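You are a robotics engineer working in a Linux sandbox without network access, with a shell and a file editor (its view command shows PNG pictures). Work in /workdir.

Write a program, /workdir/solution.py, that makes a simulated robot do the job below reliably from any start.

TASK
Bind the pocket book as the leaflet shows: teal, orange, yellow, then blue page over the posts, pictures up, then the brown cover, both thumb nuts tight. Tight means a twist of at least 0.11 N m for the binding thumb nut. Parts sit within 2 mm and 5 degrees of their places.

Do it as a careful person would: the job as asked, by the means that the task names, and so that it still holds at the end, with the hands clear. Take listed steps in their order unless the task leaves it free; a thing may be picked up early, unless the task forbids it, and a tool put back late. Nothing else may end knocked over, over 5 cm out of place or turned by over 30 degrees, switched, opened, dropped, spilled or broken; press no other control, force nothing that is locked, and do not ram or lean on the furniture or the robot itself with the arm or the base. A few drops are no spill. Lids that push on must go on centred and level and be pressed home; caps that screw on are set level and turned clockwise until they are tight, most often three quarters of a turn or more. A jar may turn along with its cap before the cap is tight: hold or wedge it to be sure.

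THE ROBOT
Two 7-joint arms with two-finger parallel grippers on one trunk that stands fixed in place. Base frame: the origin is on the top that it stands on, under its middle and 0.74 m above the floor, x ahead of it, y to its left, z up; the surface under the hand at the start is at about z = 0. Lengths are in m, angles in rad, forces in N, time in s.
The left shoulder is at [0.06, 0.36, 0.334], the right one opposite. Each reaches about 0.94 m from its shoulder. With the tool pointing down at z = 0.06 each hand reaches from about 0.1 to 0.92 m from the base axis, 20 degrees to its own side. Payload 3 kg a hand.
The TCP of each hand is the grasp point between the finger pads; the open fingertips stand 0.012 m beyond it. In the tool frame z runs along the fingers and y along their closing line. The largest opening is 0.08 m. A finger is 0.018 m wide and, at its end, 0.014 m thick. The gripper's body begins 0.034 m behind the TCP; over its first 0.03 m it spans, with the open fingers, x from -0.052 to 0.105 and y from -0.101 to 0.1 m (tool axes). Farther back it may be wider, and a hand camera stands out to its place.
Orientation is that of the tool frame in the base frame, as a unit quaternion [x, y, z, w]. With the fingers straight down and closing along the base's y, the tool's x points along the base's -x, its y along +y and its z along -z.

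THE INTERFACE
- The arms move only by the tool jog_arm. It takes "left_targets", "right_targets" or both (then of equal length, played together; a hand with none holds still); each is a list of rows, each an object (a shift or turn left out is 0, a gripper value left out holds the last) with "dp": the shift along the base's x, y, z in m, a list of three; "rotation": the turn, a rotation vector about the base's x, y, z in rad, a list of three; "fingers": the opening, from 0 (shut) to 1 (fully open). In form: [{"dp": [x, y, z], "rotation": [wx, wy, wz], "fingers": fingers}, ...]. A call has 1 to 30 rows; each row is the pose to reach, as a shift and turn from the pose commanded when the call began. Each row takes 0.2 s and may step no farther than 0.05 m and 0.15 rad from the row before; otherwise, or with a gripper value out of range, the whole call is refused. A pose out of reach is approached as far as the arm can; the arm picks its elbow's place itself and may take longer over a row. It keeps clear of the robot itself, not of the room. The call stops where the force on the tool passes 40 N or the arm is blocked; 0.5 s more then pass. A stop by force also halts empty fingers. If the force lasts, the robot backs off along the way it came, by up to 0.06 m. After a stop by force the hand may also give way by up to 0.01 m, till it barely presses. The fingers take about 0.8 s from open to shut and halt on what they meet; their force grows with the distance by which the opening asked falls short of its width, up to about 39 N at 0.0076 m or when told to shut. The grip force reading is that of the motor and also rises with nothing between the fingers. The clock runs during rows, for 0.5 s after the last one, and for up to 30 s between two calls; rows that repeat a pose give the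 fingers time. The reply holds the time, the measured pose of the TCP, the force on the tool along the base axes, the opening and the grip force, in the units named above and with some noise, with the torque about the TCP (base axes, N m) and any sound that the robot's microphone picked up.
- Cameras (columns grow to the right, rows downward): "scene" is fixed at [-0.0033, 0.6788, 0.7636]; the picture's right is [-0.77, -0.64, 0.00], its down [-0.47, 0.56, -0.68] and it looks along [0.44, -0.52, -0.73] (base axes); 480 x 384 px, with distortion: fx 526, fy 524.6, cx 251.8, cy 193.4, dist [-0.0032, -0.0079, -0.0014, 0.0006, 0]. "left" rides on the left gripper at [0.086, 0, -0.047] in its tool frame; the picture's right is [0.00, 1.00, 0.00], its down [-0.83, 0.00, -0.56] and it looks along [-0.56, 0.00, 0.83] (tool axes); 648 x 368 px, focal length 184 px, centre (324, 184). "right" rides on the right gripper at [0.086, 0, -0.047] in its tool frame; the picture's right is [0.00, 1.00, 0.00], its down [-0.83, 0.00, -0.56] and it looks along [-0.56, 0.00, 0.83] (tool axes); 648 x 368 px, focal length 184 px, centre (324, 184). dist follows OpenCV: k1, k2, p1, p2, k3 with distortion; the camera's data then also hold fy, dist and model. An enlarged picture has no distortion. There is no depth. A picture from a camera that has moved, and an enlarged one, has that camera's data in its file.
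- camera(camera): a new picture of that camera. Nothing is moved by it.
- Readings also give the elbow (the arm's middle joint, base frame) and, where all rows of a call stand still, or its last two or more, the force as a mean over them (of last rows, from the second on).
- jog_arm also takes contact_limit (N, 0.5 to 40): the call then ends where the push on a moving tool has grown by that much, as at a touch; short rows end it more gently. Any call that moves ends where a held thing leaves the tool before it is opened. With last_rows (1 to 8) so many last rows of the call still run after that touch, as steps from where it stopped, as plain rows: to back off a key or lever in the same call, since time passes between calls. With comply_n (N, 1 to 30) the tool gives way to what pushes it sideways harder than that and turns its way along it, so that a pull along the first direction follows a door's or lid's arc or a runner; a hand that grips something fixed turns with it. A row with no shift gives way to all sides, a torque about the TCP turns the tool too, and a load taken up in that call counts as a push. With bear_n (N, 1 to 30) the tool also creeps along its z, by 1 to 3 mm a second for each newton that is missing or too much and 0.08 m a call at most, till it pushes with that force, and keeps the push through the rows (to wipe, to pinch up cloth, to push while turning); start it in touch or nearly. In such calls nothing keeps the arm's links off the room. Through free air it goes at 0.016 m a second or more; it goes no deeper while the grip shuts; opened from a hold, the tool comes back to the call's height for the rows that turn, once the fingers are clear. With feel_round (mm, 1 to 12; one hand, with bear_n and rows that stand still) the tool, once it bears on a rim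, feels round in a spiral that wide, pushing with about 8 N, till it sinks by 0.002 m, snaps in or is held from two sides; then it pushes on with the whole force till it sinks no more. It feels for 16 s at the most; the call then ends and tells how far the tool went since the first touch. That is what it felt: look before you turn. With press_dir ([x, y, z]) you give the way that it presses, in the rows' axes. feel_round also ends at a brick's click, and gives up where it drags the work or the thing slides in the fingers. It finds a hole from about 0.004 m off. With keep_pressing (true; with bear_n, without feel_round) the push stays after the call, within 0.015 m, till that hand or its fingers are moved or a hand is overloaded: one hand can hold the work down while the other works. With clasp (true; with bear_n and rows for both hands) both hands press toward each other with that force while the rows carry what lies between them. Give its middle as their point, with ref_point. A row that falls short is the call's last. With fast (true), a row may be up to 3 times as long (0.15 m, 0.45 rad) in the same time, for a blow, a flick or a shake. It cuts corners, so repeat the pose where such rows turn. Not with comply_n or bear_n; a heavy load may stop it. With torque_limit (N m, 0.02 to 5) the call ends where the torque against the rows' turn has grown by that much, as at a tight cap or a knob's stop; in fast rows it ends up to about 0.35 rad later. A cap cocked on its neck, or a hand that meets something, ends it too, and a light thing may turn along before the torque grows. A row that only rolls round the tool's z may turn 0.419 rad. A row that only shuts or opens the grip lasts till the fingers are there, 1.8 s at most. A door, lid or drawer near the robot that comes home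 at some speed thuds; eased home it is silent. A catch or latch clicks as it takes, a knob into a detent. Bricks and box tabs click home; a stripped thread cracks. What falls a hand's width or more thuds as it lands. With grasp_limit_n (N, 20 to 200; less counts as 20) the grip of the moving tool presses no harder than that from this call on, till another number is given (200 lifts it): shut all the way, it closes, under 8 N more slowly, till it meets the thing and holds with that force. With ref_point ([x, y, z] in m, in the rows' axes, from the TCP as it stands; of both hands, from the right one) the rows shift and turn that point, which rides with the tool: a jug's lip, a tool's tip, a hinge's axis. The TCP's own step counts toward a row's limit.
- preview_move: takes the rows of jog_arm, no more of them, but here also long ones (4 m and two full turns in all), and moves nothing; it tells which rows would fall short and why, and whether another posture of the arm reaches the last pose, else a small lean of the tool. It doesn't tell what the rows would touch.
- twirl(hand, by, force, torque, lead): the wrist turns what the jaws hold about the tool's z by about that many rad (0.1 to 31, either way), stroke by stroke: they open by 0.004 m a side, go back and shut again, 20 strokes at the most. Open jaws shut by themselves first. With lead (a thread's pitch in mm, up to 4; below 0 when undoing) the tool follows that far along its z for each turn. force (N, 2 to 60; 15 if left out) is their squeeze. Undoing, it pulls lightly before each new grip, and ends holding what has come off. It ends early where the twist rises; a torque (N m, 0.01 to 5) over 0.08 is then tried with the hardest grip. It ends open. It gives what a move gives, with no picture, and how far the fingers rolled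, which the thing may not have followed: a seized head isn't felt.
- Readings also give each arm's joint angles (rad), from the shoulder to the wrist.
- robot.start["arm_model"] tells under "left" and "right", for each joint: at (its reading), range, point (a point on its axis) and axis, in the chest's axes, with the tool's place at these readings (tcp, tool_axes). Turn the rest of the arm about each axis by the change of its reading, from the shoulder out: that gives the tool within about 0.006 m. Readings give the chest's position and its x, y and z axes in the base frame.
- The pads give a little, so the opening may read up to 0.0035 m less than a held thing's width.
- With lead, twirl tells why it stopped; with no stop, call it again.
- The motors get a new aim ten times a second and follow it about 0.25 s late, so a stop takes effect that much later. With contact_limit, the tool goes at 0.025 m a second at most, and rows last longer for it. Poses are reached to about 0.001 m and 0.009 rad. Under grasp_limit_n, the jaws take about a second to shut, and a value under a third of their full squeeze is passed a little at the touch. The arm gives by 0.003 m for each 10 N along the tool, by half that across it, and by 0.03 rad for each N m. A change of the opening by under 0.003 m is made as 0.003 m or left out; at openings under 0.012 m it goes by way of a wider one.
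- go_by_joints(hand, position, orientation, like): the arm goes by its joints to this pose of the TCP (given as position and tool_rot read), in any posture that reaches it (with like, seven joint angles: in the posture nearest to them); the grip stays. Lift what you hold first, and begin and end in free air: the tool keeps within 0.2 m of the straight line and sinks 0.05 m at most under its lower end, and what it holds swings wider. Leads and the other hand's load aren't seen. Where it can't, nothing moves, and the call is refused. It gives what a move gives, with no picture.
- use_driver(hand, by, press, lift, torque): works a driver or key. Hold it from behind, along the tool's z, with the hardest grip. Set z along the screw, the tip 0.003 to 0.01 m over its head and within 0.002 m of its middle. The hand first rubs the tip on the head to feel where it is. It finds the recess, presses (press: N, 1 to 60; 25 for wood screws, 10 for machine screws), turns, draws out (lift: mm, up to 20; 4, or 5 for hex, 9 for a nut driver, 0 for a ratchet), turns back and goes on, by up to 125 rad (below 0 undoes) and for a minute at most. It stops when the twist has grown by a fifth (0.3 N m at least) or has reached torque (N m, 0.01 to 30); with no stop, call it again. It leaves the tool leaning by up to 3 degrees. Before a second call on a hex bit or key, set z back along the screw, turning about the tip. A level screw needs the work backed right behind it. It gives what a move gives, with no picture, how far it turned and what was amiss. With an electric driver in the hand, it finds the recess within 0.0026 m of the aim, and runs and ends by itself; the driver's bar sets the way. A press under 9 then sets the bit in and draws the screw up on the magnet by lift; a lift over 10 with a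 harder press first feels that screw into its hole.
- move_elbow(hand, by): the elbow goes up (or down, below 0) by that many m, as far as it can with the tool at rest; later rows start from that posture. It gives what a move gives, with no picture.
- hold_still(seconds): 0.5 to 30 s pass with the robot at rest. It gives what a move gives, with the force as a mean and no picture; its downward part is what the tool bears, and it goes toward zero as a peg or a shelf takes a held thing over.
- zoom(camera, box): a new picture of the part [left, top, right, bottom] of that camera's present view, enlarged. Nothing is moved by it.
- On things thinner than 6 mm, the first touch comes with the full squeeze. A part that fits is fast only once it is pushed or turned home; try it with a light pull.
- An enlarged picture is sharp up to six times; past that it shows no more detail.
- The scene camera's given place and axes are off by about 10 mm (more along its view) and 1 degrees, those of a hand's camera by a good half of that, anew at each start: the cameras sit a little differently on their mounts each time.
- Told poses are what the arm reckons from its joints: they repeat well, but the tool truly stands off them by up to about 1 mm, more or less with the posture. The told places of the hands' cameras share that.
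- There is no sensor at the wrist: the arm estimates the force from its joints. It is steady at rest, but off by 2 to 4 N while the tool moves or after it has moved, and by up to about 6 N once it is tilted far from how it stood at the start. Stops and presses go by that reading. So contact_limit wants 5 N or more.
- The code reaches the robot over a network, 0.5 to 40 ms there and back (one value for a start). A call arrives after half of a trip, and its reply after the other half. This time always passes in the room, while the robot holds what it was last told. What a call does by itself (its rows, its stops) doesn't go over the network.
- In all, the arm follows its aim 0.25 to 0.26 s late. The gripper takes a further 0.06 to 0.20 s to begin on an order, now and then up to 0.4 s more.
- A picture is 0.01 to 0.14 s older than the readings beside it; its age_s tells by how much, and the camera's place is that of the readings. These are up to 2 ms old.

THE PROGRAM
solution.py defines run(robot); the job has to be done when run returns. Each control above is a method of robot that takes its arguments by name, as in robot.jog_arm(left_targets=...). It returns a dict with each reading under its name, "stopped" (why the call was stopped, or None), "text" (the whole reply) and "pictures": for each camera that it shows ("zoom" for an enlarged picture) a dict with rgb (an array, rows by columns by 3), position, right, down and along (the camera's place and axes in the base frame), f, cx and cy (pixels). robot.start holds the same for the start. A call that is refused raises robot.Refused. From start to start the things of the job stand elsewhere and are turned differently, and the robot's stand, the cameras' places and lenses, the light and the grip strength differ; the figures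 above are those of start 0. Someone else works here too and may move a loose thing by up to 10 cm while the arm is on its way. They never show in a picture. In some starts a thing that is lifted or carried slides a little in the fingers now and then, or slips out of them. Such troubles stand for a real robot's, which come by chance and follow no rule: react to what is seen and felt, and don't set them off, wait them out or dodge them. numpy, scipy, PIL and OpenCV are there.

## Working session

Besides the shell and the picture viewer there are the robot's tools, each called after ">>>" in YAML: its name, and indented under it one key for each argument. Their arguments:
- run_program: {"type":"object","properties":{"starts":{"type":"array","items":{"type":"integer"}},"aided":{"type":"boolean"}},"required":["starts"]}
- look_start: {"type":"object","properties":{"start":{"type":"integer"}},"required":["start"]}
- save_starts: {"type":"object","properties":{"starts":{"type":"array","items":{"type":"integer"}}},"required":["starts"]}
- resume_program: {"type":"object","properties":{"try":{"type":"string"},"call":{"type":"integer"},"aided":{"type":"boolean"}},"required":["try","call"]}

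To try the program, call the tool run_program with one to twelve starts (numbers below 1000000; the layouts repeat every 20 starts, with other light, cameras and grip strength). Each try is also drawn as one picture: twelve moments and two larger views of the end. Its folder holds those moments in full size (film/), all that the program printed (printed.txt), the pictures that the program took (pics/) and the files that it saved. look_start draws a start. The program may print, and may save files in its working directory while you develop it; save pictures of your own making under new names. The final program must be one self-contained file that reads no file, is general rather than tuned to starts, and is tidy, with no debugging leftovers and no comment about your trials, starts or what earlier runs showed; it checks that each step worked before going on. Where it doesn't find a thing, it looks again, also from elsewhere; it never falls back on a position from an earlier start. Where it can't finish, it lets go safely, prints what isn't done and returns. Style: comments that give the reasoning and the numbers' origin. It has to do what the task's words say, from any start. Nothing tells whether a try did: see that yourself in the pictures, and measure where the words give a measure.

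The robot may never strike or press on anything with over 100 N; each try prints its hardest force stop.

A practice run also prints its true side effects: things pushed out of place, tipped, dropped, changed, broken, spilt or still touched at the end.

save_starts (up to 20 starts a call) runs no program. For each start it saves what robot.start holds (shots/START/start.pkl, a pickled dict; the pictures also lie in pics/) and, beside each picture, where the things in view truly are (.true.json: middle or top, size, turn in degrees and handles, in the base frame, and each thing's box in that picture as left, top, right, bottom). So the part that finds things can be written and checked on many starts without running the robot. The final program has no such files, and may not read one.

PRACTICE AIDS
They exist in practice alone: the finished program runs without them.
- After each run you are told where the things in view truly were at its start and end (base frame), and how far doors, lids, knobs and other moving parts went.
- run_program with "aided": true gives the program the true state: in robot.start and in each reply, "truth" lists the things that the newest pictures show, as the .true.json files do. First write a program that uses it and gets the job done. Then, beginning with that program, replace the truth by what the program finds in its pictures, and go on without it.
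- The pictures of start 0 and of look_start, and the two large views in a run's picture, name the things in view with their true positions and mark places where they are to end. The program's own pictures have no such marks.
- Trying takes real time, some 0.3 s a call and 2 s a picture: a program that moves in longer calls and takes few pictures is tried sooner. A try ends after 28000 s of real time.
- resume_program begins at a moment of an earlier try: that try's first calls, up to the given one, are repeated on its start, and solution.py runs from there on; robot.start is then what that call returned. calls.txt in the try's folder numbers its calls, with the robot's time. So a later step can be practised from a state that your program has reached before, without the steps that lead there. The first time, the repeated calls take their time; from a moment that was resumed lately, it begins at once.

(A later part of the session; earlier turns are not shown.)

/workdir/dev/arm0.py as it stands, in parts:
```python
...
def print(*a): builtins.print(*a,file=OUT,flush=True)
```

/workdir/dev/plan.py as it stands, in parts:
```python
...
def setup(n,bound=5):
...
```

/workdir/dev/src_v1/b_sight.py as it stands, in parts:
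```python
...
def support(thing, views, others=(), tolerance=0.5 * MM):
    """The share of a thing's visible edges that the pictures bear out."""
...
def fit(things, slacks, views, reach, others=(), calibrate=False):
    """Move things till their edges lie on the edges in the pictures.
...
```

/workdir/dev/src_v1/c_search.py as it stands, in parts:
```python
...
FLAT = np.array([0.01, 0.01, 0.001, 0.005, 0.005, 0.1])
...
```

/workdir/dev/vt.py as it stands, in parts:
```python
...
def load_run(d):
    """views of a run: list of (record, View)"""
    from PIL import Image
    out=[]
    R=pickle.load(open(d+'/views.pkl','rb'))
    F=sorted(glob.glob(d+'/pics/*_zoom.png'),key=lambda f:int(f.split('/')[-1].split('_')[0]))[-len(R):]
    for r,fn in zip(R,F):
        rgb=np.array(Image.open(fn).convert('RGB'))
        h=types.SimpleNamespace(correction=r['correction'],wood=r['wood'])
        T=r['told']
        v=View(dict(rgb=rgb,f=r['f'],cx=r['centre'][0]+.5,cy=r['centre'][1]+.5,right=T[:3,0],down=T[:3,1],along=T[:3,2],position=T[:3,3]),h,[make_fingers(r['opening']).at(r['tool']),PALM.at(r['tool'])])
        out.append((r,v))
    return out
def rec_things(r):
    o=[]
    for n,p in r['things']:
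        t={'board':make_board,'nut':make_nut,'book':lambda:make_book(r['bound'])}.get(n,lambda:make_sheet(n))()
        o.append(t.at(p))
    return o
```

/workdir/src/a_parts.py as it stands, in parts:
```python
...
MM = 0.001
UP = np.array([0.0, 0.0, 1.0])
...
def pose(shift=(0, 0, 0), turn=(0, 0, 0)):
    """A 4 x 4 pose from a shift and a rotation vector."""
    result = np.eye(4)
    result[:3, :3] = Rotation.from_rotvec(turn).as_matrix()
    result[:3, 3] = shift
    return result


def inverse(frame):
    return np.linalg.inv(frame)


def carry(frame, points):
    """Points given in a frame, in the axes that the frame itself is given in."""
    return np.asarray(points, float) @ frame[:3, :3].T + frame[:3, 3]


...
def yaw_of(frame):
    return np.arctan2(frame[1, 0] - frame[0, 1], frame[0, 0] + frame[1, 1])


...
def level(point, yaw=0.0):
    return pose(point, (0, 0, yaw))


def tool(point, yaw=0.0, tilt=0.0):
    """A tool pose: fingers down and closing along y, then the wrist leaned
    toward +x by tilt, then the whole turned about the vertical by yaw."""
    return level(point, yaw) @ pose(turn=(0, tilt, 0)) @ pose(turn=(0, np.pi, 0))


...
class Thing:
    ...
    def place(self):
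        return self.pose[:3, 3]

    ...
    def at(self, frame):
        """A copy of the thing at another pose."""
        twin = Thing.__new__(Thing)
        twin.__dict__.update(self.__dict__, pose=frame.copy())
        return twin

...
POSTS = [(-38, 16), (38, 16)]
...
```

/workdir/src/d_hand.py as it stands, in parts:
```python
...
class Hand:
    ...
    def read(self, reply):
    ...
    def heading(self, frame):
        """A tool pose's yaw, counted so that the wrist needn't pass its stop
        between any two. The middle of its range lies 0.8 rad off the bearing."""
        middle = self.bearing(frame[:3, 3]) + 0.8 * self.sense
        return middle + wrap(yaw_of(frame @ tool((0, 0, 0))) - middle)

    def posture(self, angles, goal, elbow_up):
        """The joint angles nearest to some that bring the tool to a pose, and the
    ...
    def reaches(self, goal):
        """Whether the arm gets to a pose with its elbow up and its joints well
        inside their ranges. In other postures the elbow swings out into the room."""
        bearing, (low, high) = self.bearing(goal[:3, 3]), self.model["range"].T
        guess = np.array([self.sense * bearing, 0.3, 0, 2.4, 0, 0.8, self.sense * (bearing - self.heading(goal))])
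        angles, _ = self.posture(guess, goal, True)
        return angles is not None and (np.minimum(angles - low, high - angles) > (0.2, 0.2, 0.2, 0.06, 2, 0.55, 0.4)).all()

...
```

```bash
cd /workdir && cat > dev/t18.py <<'EOF'
exec(open('/workdir/dev/plan.py').read())
b,N=setup(1); h=b.right; print(h.model['range'].T, h.shoulder)
def q(h,goal):
    bearing=h.bearing(goal[:3,3]); guess = np.array([h.sense * bearing, 0.3, 0, 2.4, 0, 0.8, h.sense * (bearing - h.heading(goal))])
    return h.posture(guess,goal,True)[0], h.reaches(goal)
for p,r in [((205.68,-32.52,18.68),(172.72,-9.01,44.23)),((208.87,-32.85,21.73),(9.07,173.96,-0.46)),((208.87,-32.85,21.73),(179.22,-9.35,9.09)),((505.32,-80.88,17.29),(-60.61,146.32,12.29)),((502.89,-79.72,16.43),(-166.43,-21.91,-51.48)),((249,-128,26),(0,180,0)),((156,-41,18),(0,180,0)),((204,-135,18),(0,180,0))]:
    print(p,*q(h,pose(np.array(p)*MM,np.radians(r))))
EOF
python3 dev/t18.py; grep -h "preview" runs/03[6-9]*/dbg.txt | sed 's/.*(row [0-9]*: //' | cut -c1-45 | sed 's/short by.*//' | sort | uniq -c; grep -h "swivel\|raised" runs/0[23]*/dbg.txt | awk '{for(i=1;i<=NF;i++) if($i ~ /^\[/){s=i;break}; $1="";$2=""; print}' | tr -d '[]' | awk '$1=="swivel"{print $2,$8} ' | sort -k2 -n | head -5
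```

```text
[[-2.86 -1.73 -2.86  0.1  -2.86 -0.58 -3.65]
 [ 2.86  1.73  2.86  3.04  2.86  3.12  2.08]] [ 0.06 -0.36  0.33]
(205.68, -32.52, 18.68) [ 1.2   0.33  0.    2.65 -1.54  0.48 -0.34] False
(208.87, -32.85, 21.73) [ 0.98  0.33  0.    2.71 -1.05  0.1   2.13] False
(208.87, -32.85, 21.73) [ 0.98  0.33  0.    2.71 -1.05  0.1  -1.01] False
(505.32, -80.88, 17.29) [ 0.43  0.61 -0.    2.42 -0.49 -0.29  0.14] False
(502.89, -79.72, 16.43) [ 0.73  0.7  -0.    2.44  0.46 -0.6  -3.14] False
(249, -128, 26) [ 0.89  0.24 -0.    2.97  0.   -0.07  0.89] False
(156, -41, 18) [ 1.28  0.3   0.    2.87 -0.   -0.03  1.28] False
(204, -135, 18) [ 1.    0.27 -0.    3.05 -0.   -0.17  1.  ] False
      1 joint 1, 2, 7 at its end (1 is at the shoulde
      6 joint 2, 7 at its end (1 is at the shoulder);
      3 joint 7 at its end (1 is at the shoulder); sh
     75 the arm would meet the other arm; 
      5 the arm would meet the robot's body; 
left 
left 
left 
left 
right 
```

```bash
cd /workdir && sed -n 1,60p dev/coll.py | cut -c1-220; ls runs/016_start*/film | head -20
```

```text
import numpy as np, pickle
from scipy.spatial.transform import Rotation as Rot
from scipy.spatial.distance import cdist
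def Rz(a): c,s=np.cos(a),np.sin(a); return np.array([[c,-s,0],[s,c,0],[0,0,1.]])
def Ry(a): c,s=np.cos(a),np.sin(a); return np.array([[c,0,s],[0,1,0],[-s,0,c]])
def Rx(a): c,s=np.cos(a),np.sin(a); return np.array([[1,0,0],[0,c,-s],[0,s,c]])
def tool(yaw,tilt,side=0): return Rz(yaw)@Ry(tilt)@Rx(side)@Ry(np.pi)
def rod(a,t):
    K=np.array([[0,-a[2],a[1]],[a[2],0,-a[0]],[-a[1],a[0],0]]); return np.eye(3)+np.sin(t)*K+(1-np.cos(t))*K@K
d=pickle.load(open('/workdir/shots/0/start.pkl','rb'))
class Kin:
    def __init__(s,h):
        m=d['arm_model'][h]; chest=np.array(d['chest position']); s.h=h
        s.at=np.array(m['at']); s.rng=np.array(m['range']); s.pt=np.array(m['point'])+chest; s.ax=np.array(m['axis']); s.ax/=np.linalg.norm(s.ax,axis=1)[:,None]
        s.tcp=np.array(m['tcp'])+chest; s.R0=np.array(m['tool_axes']).T
    def fk(s,q):
        R=np.eye(3); t=np.zeros(3); A=[];P=[]
        for i in range(7):
            a=R@s.ax[i]; p=R@s.pt[i]+t; A.append(a);P.append(p)
            Ri=rod(a,q[i]-s.at[i]); R=Ri@R; t=Ri@(t-p)+p
        return R@s.tcp+t, R@s.R0, np.array(A), np.array(P)
    def ik(s,p,R,q=None,it=25):
        if q is None:
            q=np.array([0,0.3,0,2.4,0,0.8,0.]); sg=1 if s.h=='right' else -1
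            az=np.arctan2(p[1]-s.pt[0,1],p[0]-s.pt[0,0]); q[0]=sg*az
            yaw=np.arctan2(-R[0,1],R[1,1]); q7=sg*(az-yaw); q[6]=(q7+0.785+np.pi)%(2*np.pi)-np.pi-0.785
            rad=np.array([np.cos(az),np.sin(az),0]); q[5]=0.35-R[:,2]@rad
        q=q.copy()
        for k in range(it):
            pp,RR,A,P=s.fk(q); E=R@RR.T
            e=np.r_[p-pp,0.5*np.array([E[2,1]-E[1,2],E[0,2]-E[2,0],E[1,0]-E[0,1]]),-q[2]*0.3]
            if np.abs(e).max()<2e-4: break
            J=np.r_[np.cross(A,pp-P).T,A.T,0.3*np.eye(7)[2:3]]
            dq=J.T@np.linalg.solve(J@J.T+1e-4*np.eye(7),e); q+=dq*min(1,0.5/np.abs(dq).max())
        return q,np.abs(e[:6]).max()
H=[]
for y in np.linspace(-0.084,0.084,9):
    H+=[(0,y,-0.053,0.021),(0.009,y,-0.078,0.022),(-0.009,y,-0.078,0.022)]
H+=[(-0.035,0,-0.062,0.019),(-0.035,0,-0.075,0.019),(0.09,0,-0.052,0.02),(0.065,0,-0.07,0.01),(0.045,0,-0.083,0.01)]
H+=[(0,0,z,0.047) for z in (-0.125,-0.15,-0.18,-0.21)]+[(0,0,-0.235,0.052)]
H+=[(-0.045,0.045,-0.125,0.027),(-0.045,-0.045,-0.125,0.027),(0,0.07,-0.11,0.02),(0,-0.07,-0.11,0.02)]
H+=[(0,y,z,0.012) for y in(-0.022,0.022) for z in (-0.03,-0.012)]
H=np.array(H)
def spheres(k,q):
    p,R,A,P=k.fk(q)
    S=[np.c_[p+H[:,:3]@R.T,H[:,3]]]
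    w=P[5]; j7=p-0.207*R[:,2]; e=P[3]; a6=A[5]; f=A[4]*np.sign(A[4]@(w-e))
    L=[(w,0.056),((w+j7)/2,0.056),(w+0.075*a6,0.056),(w-0.075*a6,0.056),(w-0.09*f+0.075*a6,0.045),(w-0.09*f-0.075*a6,0.045)]
    L+=[(w-t*f,0.065) for t in (0.17,0.24,0.31,0.38)]+[(e,0.1),(P[0],0.11),((P[0]+e)/2,0.08)]+[(P[0]-[0,0,z],0.085) for z in (0.12,0.2,0.28)]
    S.append(np.array([np.r_[c,r] for c,r in L]))
    return np.vstack(S)
def gap(a,b): return (cdist(a[:,:3],b[:,:3])-a[:,3:]-b[:,3]).min()
def room(S,xb):
    M=S[:-3]; n=len(H)
    table=(M[:n-4,2]-M[:n-4,3]).min()-0.012
    mast=(np.hypot(M[:,0],M[:,1])-0.025-M[:,3]).min()
    a=np.array([xb+0.187,0]); b=np.array([xb+0.345,0.265]); X=M[:,[0,2]]; t=np.clip((X-a)@(b-a)/((b-a)@(b-a)),0,1)
    leaf=(np.linalg.norm(X-a-t[:,None]*(b-a),axis=1)-M[:,3]).min()
    own=gap(S[:n+6],S[-5:])
    return table,mast,leaf,own
00_0s.png
01_5s.png
02_5s.png
03_10s.png
04_20s.png
05_20s.png
06_25s.png
07_25s.png
08_31s.png
09_36s.png
10_36s.png
11_40s.png
```

```bash
cd /workdir && cat > dev/t19.py <<'EOF'
exec(open('/workdir/dev/vt.py').read())
def gapview(r,v,post,posts_rel,home_z):
    book=[t for t in rec_things(r) if t.name=='book'][0]
    nuts=[t for t in rec_things(r) if t.name=='nut']
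    book.pose=level((*book.place[:2],home_z),yaw_of(book.pose))
    foot=lambda:carry(book.pose@posts_rel,np.array([*POSTS[post],20])*MM)
    nut=min(nuts,key=lambda n:np.linalg.norm(n.place-foot())); g0=nut.place[2]-foot()[2]
    fit([book],[FLAT],[v],4*MM,nuts)
    out=[]
    for lat in (0.05,0.5):
        n=nut.at(level(foot()+g0*UP))
        fit([n],[np.array([lat*MM,lat*MM,2*MM,.01,.01,.01])],[v],2*MM,[book])
        out+=[(inverse(book.pose)@n.pose)[2,3]*1000-20]
    return out,support(n,[v],[book]),support(book,[v],nuts)
import re
for run,items in [('039_start37',[(0,226,4.75),(0,234,4.2),(0,241,3.67),(0,248,3.13),(0,255,2.58),(0,263,2.04),(0,270,1.49),(1,363,3.76),(1,371,3.21),(1,379,2.67),(0,406,1.49),(1,535,2.67),(0,504,-.06),(1,732,-.5),(0,819,-.5)]),('039_start21',[(0,c,np.nan) for c in (185,193,200,207,214,222,230)])]:
    V=load_run('runs/'+run)
    for post,call,true in items:
        idx=max(i for i,(r,v) in enumerate(V) if r['call']<=call)
        res=[]
        for r,v in V[idx-1:idx+1]:
            if call-r['call']>5 or not any(n=='nut' and abs(p[2,3]-.042)<.006 for n,p in r['things']): res.append('-'); continue
            book=[p for n,p in r['things'] if n=='book'][0]
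            g,s,sb=gapview(r,v,post,np.eye(4),0.0186 if '37' in run else .0182)
            res.append('%5.2f %5.2f (%.2f %.2f) hd %4.1f'%(*g,s,sb,yaw_of(r['tool']@tool((0,0,0)))))
        print(run,post,call,'true',true,res)
EOF
time python3 dev/t19.py
```

```text
039_start37 0 226 true 4.75 ['-', ' 5.25  5.31 (0.18 0.09) hd -2.2']
039_start37 0 234 true 4.2 [' 2.12  2.12 (0.06 0.08) hd -0.2', ' 6.38  6.09 (0.20 0.09) hd -2.2']
039_start37 0 241 true 3.67 [' 2.29  2.30 (0.06 0.08) hd -0.2', ' 5.75  5.50 (0.18 0.09) hd -2.2']
039_start37 0 248 true 3.13 [' 1.61  1.45 (0.05 0.07) hd -0.2', ' 5.64  5.61 (0.17 0.09) hd -2.2']
039_start37 0 255 true 2.58 [' 0.59 -1.05 (0.06 0.08) hd -0.2', ' 4.18  4.26 (0.11 0.08) hd -2.2']
039_start37 0 263 true 2.04 ['-1.72 -1.87 (0.09 0.06) hd -0.2', ' 2.58  2.46 (0.17 0.10) hd -2.2']
039_start37 0 270 true 1.49 ['-1.89 -1.78 (0.09 0.05) hd -0.2', ' 2.84  2.87 (0.18 0.10) hd -2.2']
039_start37 1 363 true 3.76 [' 3.15  3.16 (0.14 0.07) hd -0.0', ' 4.41  4.47 (0.17 0.06) hd -2.3']
039_start37 1 371 true 3.21 [' 2.85  2.68 (0.15 0.04) hd -0.3', ' 3.05  2.96 (0.15 0.05) hd -2.3']
039_start37 1 379 true 2.67 [' 3.73  3.65 (0.10 0.04) hd -0.3', ' 1.35  1.39 (0.13 0.04) hd -2.3']
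039_start37 0 406 true 1.49 [' 2.10  1.95 (0.26 0.05) hd -0.2', ' 3.60  2.61 (0.25 0.36) hd  0.8']
039_start37 1 535 true 2.67 [' 3.19  3.42 (0.45 0.27) hd  0.1', ' 5.60  5.42 (0.15 0.07) hd  1.2']
039_start37 0 504 true -0.06 ['-', '-0.15  0.07 (0.26 0.24) hd  0.3']
039_start37 1 732 true -0.5 ['-', ' 3.47  3.45 (0.18 0.07) hd  0.7']
039_start37 0 819 true -0.5 ['-', '-0.30 -0.87 (0.82 0.89) hd  0.3']
039_start21 0 185 true nan ['-', ' 5.22  4.62 (0.81 0.81) hd -2.3']
039_start21 0 193 true nan [' 4.19  3.70 (0.83 0.80) hd -0.3', ' 4.74  4.12 (0.79 0.81) hd -2.3']
039_start21 0 200 true nan [' 3.13  2.61 (0.81 0.80) hd -0.3', ' 4.01  3.34 (0.80 0.81) hd -2.3']
039_start21 0 207 true nan [' 2.63  2.07 (0.83 0.81) hd -0.3', ' 3.39  2.85 (0.80 0.81) hd -2.3']
039_start21 0 214 true nan [' 2.60  2.00 (0.83 0.82) hd -0.3', ' 2.57  1.99 (0.83 0.82) hd -2.2']
039_start21 0 222 true nan [' 2.18  1.60 (0.83 0.82) hd -0.3', ' 2.10  1.47 (0.82 0.82) hd -2.2']
039_start21 0 230 true nan [' 1.60  1.09 (0.83 0.81) hd -0.3', ' 1.52  0.93 (0.81 0.82) hd -2.2']
real	0m31.704s
user	0m25.136s
sys	0m1.785s
```

```bash
cd /workdir && cat runs/039_start37/pics/010_zoom.json | cut -c1-500; python3 - <<'EOF'
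p='dev/vt.py'; s=open(p).read()
s=s.replace("key=lambda f:int(f.split('/')[-1].split('_')[0]))[-len(R):]\n","""key=lambda f:int(f.split('/')[-1].split('_')[0]))
    import json
    J=[json.load(open(f[:-3]+'json')) for f in F]; G=[]; k=len(F)-1
    for r in R[::-1]:
        while abs(J[k]['f']-r['f'])>0.2 or np.abs(np.array(J[k]['position'])-r['told'][:3,3]).max()>2e-4: k-=1
        G.append(F[k]); k-=1
    F=G[::-1]
""")
open(p,'w').write(s)
EOF
time python3 dev/t19.py
```

```text
{"position": [0.4216, 0.0992, 0.4098], "right": [-0.0036, 1.0, 0.003], "down": [1.0, 0.0036, -0.0], "along": [-0.0, 0.003, -1.0], "f": 183.7, "cx": 324.0, "cy": 184.0, "age_s": 0.047}
039_start37 0 226 true 4.75 ['-', ' 4.95  4.39 (0.81 0.82) hd -2.2']
039_start37 0 234 true 4.2 [' 3.91  3.56 (0.84 0.87) hd -0.2', ' 4.07  3.59 (0.81 0.83) hd -2.2']
039_start37 0 241 true 3.67 [' 3.39  2.92 (0.82 0.87) hd -0.2', ' 3.25  2.94 (0.82 0.84) hd -2.2']
039_start37 0 248 true 3.13 [' 2.99  2.50 (0.82 0.87) hd -0.2', ' 2.74  2.42 (0.82 0.85) hd -2.2']
039_start37 0 255 true 2.58 [' 2.17  1.75 (0.84 0.85) hd -0.2', ' 2.15  1.90 (0.83 0.86) hd -2.2']
039_start37 0 263 true 2.04 [' 1.62  1.21 (0.82 0.85) hd -0.2', ' 1.62  1.23 (0.84 0.86) hd -2.2']
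039_start37 0 270 true 1.49 [' 1.03  0.63 (0.84 0.85) hd -0.2', ' 1.09  0.60 (0.83 0.86) hd -2.2']
039_start37 1 363 true 3.76 [' 3.43  3.01 (0.71 0.88) hd -0.0', ' 2.97  2.02 (0.78 0.79) hd -2.3']
039_start37 1 371 true 3.21 [' 2.85  2.21 (0.76 0.85) hd -0.3', ' 2.27  1.28 (0.79 0.79) hd -2.3']
039_start37 1 379 true 2.67 [' 2.24  1.67 (0.76 0.84) hd -0.3', ' 1.78  0.82 (0.80 0.79) hd -2.3']
039_start37 0 406 true 1.49 [' 1.53  1.03 (0.83 0.81) hd -0.2', ' 1.34  0.82 (0.83 0.81) hd  0.8']
039_start37 1 535 true 2.67 [' 2.35  1.82 (0.82 0.82) hd  0.1', ' 1.75  1.42 (0.82 0.76) hd  1.2']
039_start37 0 504 true -0.06 ['-', ' 0.42 -0.04 (0.84 0.90) hd  0.3']
039_start37 1 732 true -0.5 ['-', '-0.49 -0.84 (0.80 0.79) hd  0.7']
039_start37 0 819 true -0.5 ['-', '-0.30 -0.87 (0.82 0.89) hd  0.3']
039_start21 0 185 true nan ['-', ' 5.22  4.62 (0.81 0.81) hd -2.3']
039_start21 0 193 true nan [' 4.19  3.70 (0.83 0.80) hd -0.3', ' 4.74  4.12 (0.79 0.81) hd -2.3']
039_start21 0 200 true nan [' 3.13  2.61 (0.81 0.80) hd -0.3', ' 4.01  3.34 (0.80 0.81) hd -2.3']
039_start21 0 207 true nan [' 2.63  2.07 (0.83 0.81) hd -0.3', ' 3.39  2.85 (0.80 0.81) hd -2.3']
039_start21 0 214 true nan [' 2.60  2.00 (0.83 0.82) hd -0.3', ' 2.57  1.99 (0.83 0.82) hd -2.2']
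039_start21 0 222 true nan [' 2.18  1.60 (0.83 0.82) hd -0.3', ' 2.10  1.47 (0.82 0.82) hd -2.2']
039_start21 0 230 true nan [' 1.60  1.09 (0.83 0.81) hd -0.3', ' 1.52  0.93 (0.81 0.82) hd -2.2']
real	0m29.261s
user	0m26.920s
sys	0m1.174s
```

```bash
cd /workdir && python3 - <<'EOF'
s=open('dev/t19.py').read()
a=s.index('for run,items in'); b=s.index('    V=load_run')
s=s[:a]+"for run,items in [('038_start9',[(1,c,round(.64+.547*(8-k),2)) for k,c in enumerate((105,113,121,128,136,144,152,159,166)) if k>3]+[(0,72,.06),(0,192,.06),(1,299,.64),(0,268,-.5),(1,389,-.5),(0,420,-.5),(0,442,-.5)])]:\n"+s[b:]
s=s.replace("0.0186 if '37' in run else .0182","0.0183")
open('dev/t20.py','w').write(s)
EOF
python3 dev/t20.py
```

```text
038_start9 1 136 true 2.83 [' 3.27  2.61 (0.74 0.64) hd -0.4', ' 2.69  2.34 (0.77 0.80) hd -2.4']
038_start9 1 144 true 2.28 [' 2.57  1.86 (0.71 0.65) hd -0.4', ' 2.15  1.86 (0.77 0.80) hd -2.4']
038_start9 1 152 true 1.73 [' 2.29  1.75 (0.78 0.64) hd -0.4', ' 1.60  1.32 (0.78 0.80) hd -2.4']
038_start9 1 159 true 1.19 [' 1.87  1.25 (0.72 0.64) hd -0.4', ' 1.08  0.74 (0.73 0.80) hd -2.4']
038_start9 1 166 true 0.64 [' 1.24  0.61 (0.75 0.64) hd -0.4', ' 0.50  0.15 (0.74 0.80) hd -2.4']
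038_start9 0 72 true 0.06 ['-', ' 0.03 -0.57 (0.80 0.81) hd -2.3']
038_start9 0 192 true 0.06 [' 0.29 -0.45 (0.80 0.80) hd -0.1', '-0.01 -0.74 (0.80 0.82) hd  0.9']
038_start9 1 299 true 0.64 [' 0.02 -0.49 (0.79 0.86) hd  0.1', ' 0.14 -0.52 (0.81 0.79) hd  1.2']
038_start9 0 268 true -0.5 ['-', ' 0.07 -0.31 (0.81 0.80) hd  0.4']
038_start9 1 389 true -0.5 ['-', '-0.87 -1.20 (0.81 0.83) hd  0.7']
038_start9 0 420 true -0.5 [' 0.42 -0.25 (0.82 0.80) hd -0.1', ' 0.02 -0.70 (0.82 0.82) hd  0.9']
038_start9 0 442 true -0.5 ['-', ' 0.26 -0.12 (0.81 0.82) hd  0.4']
```

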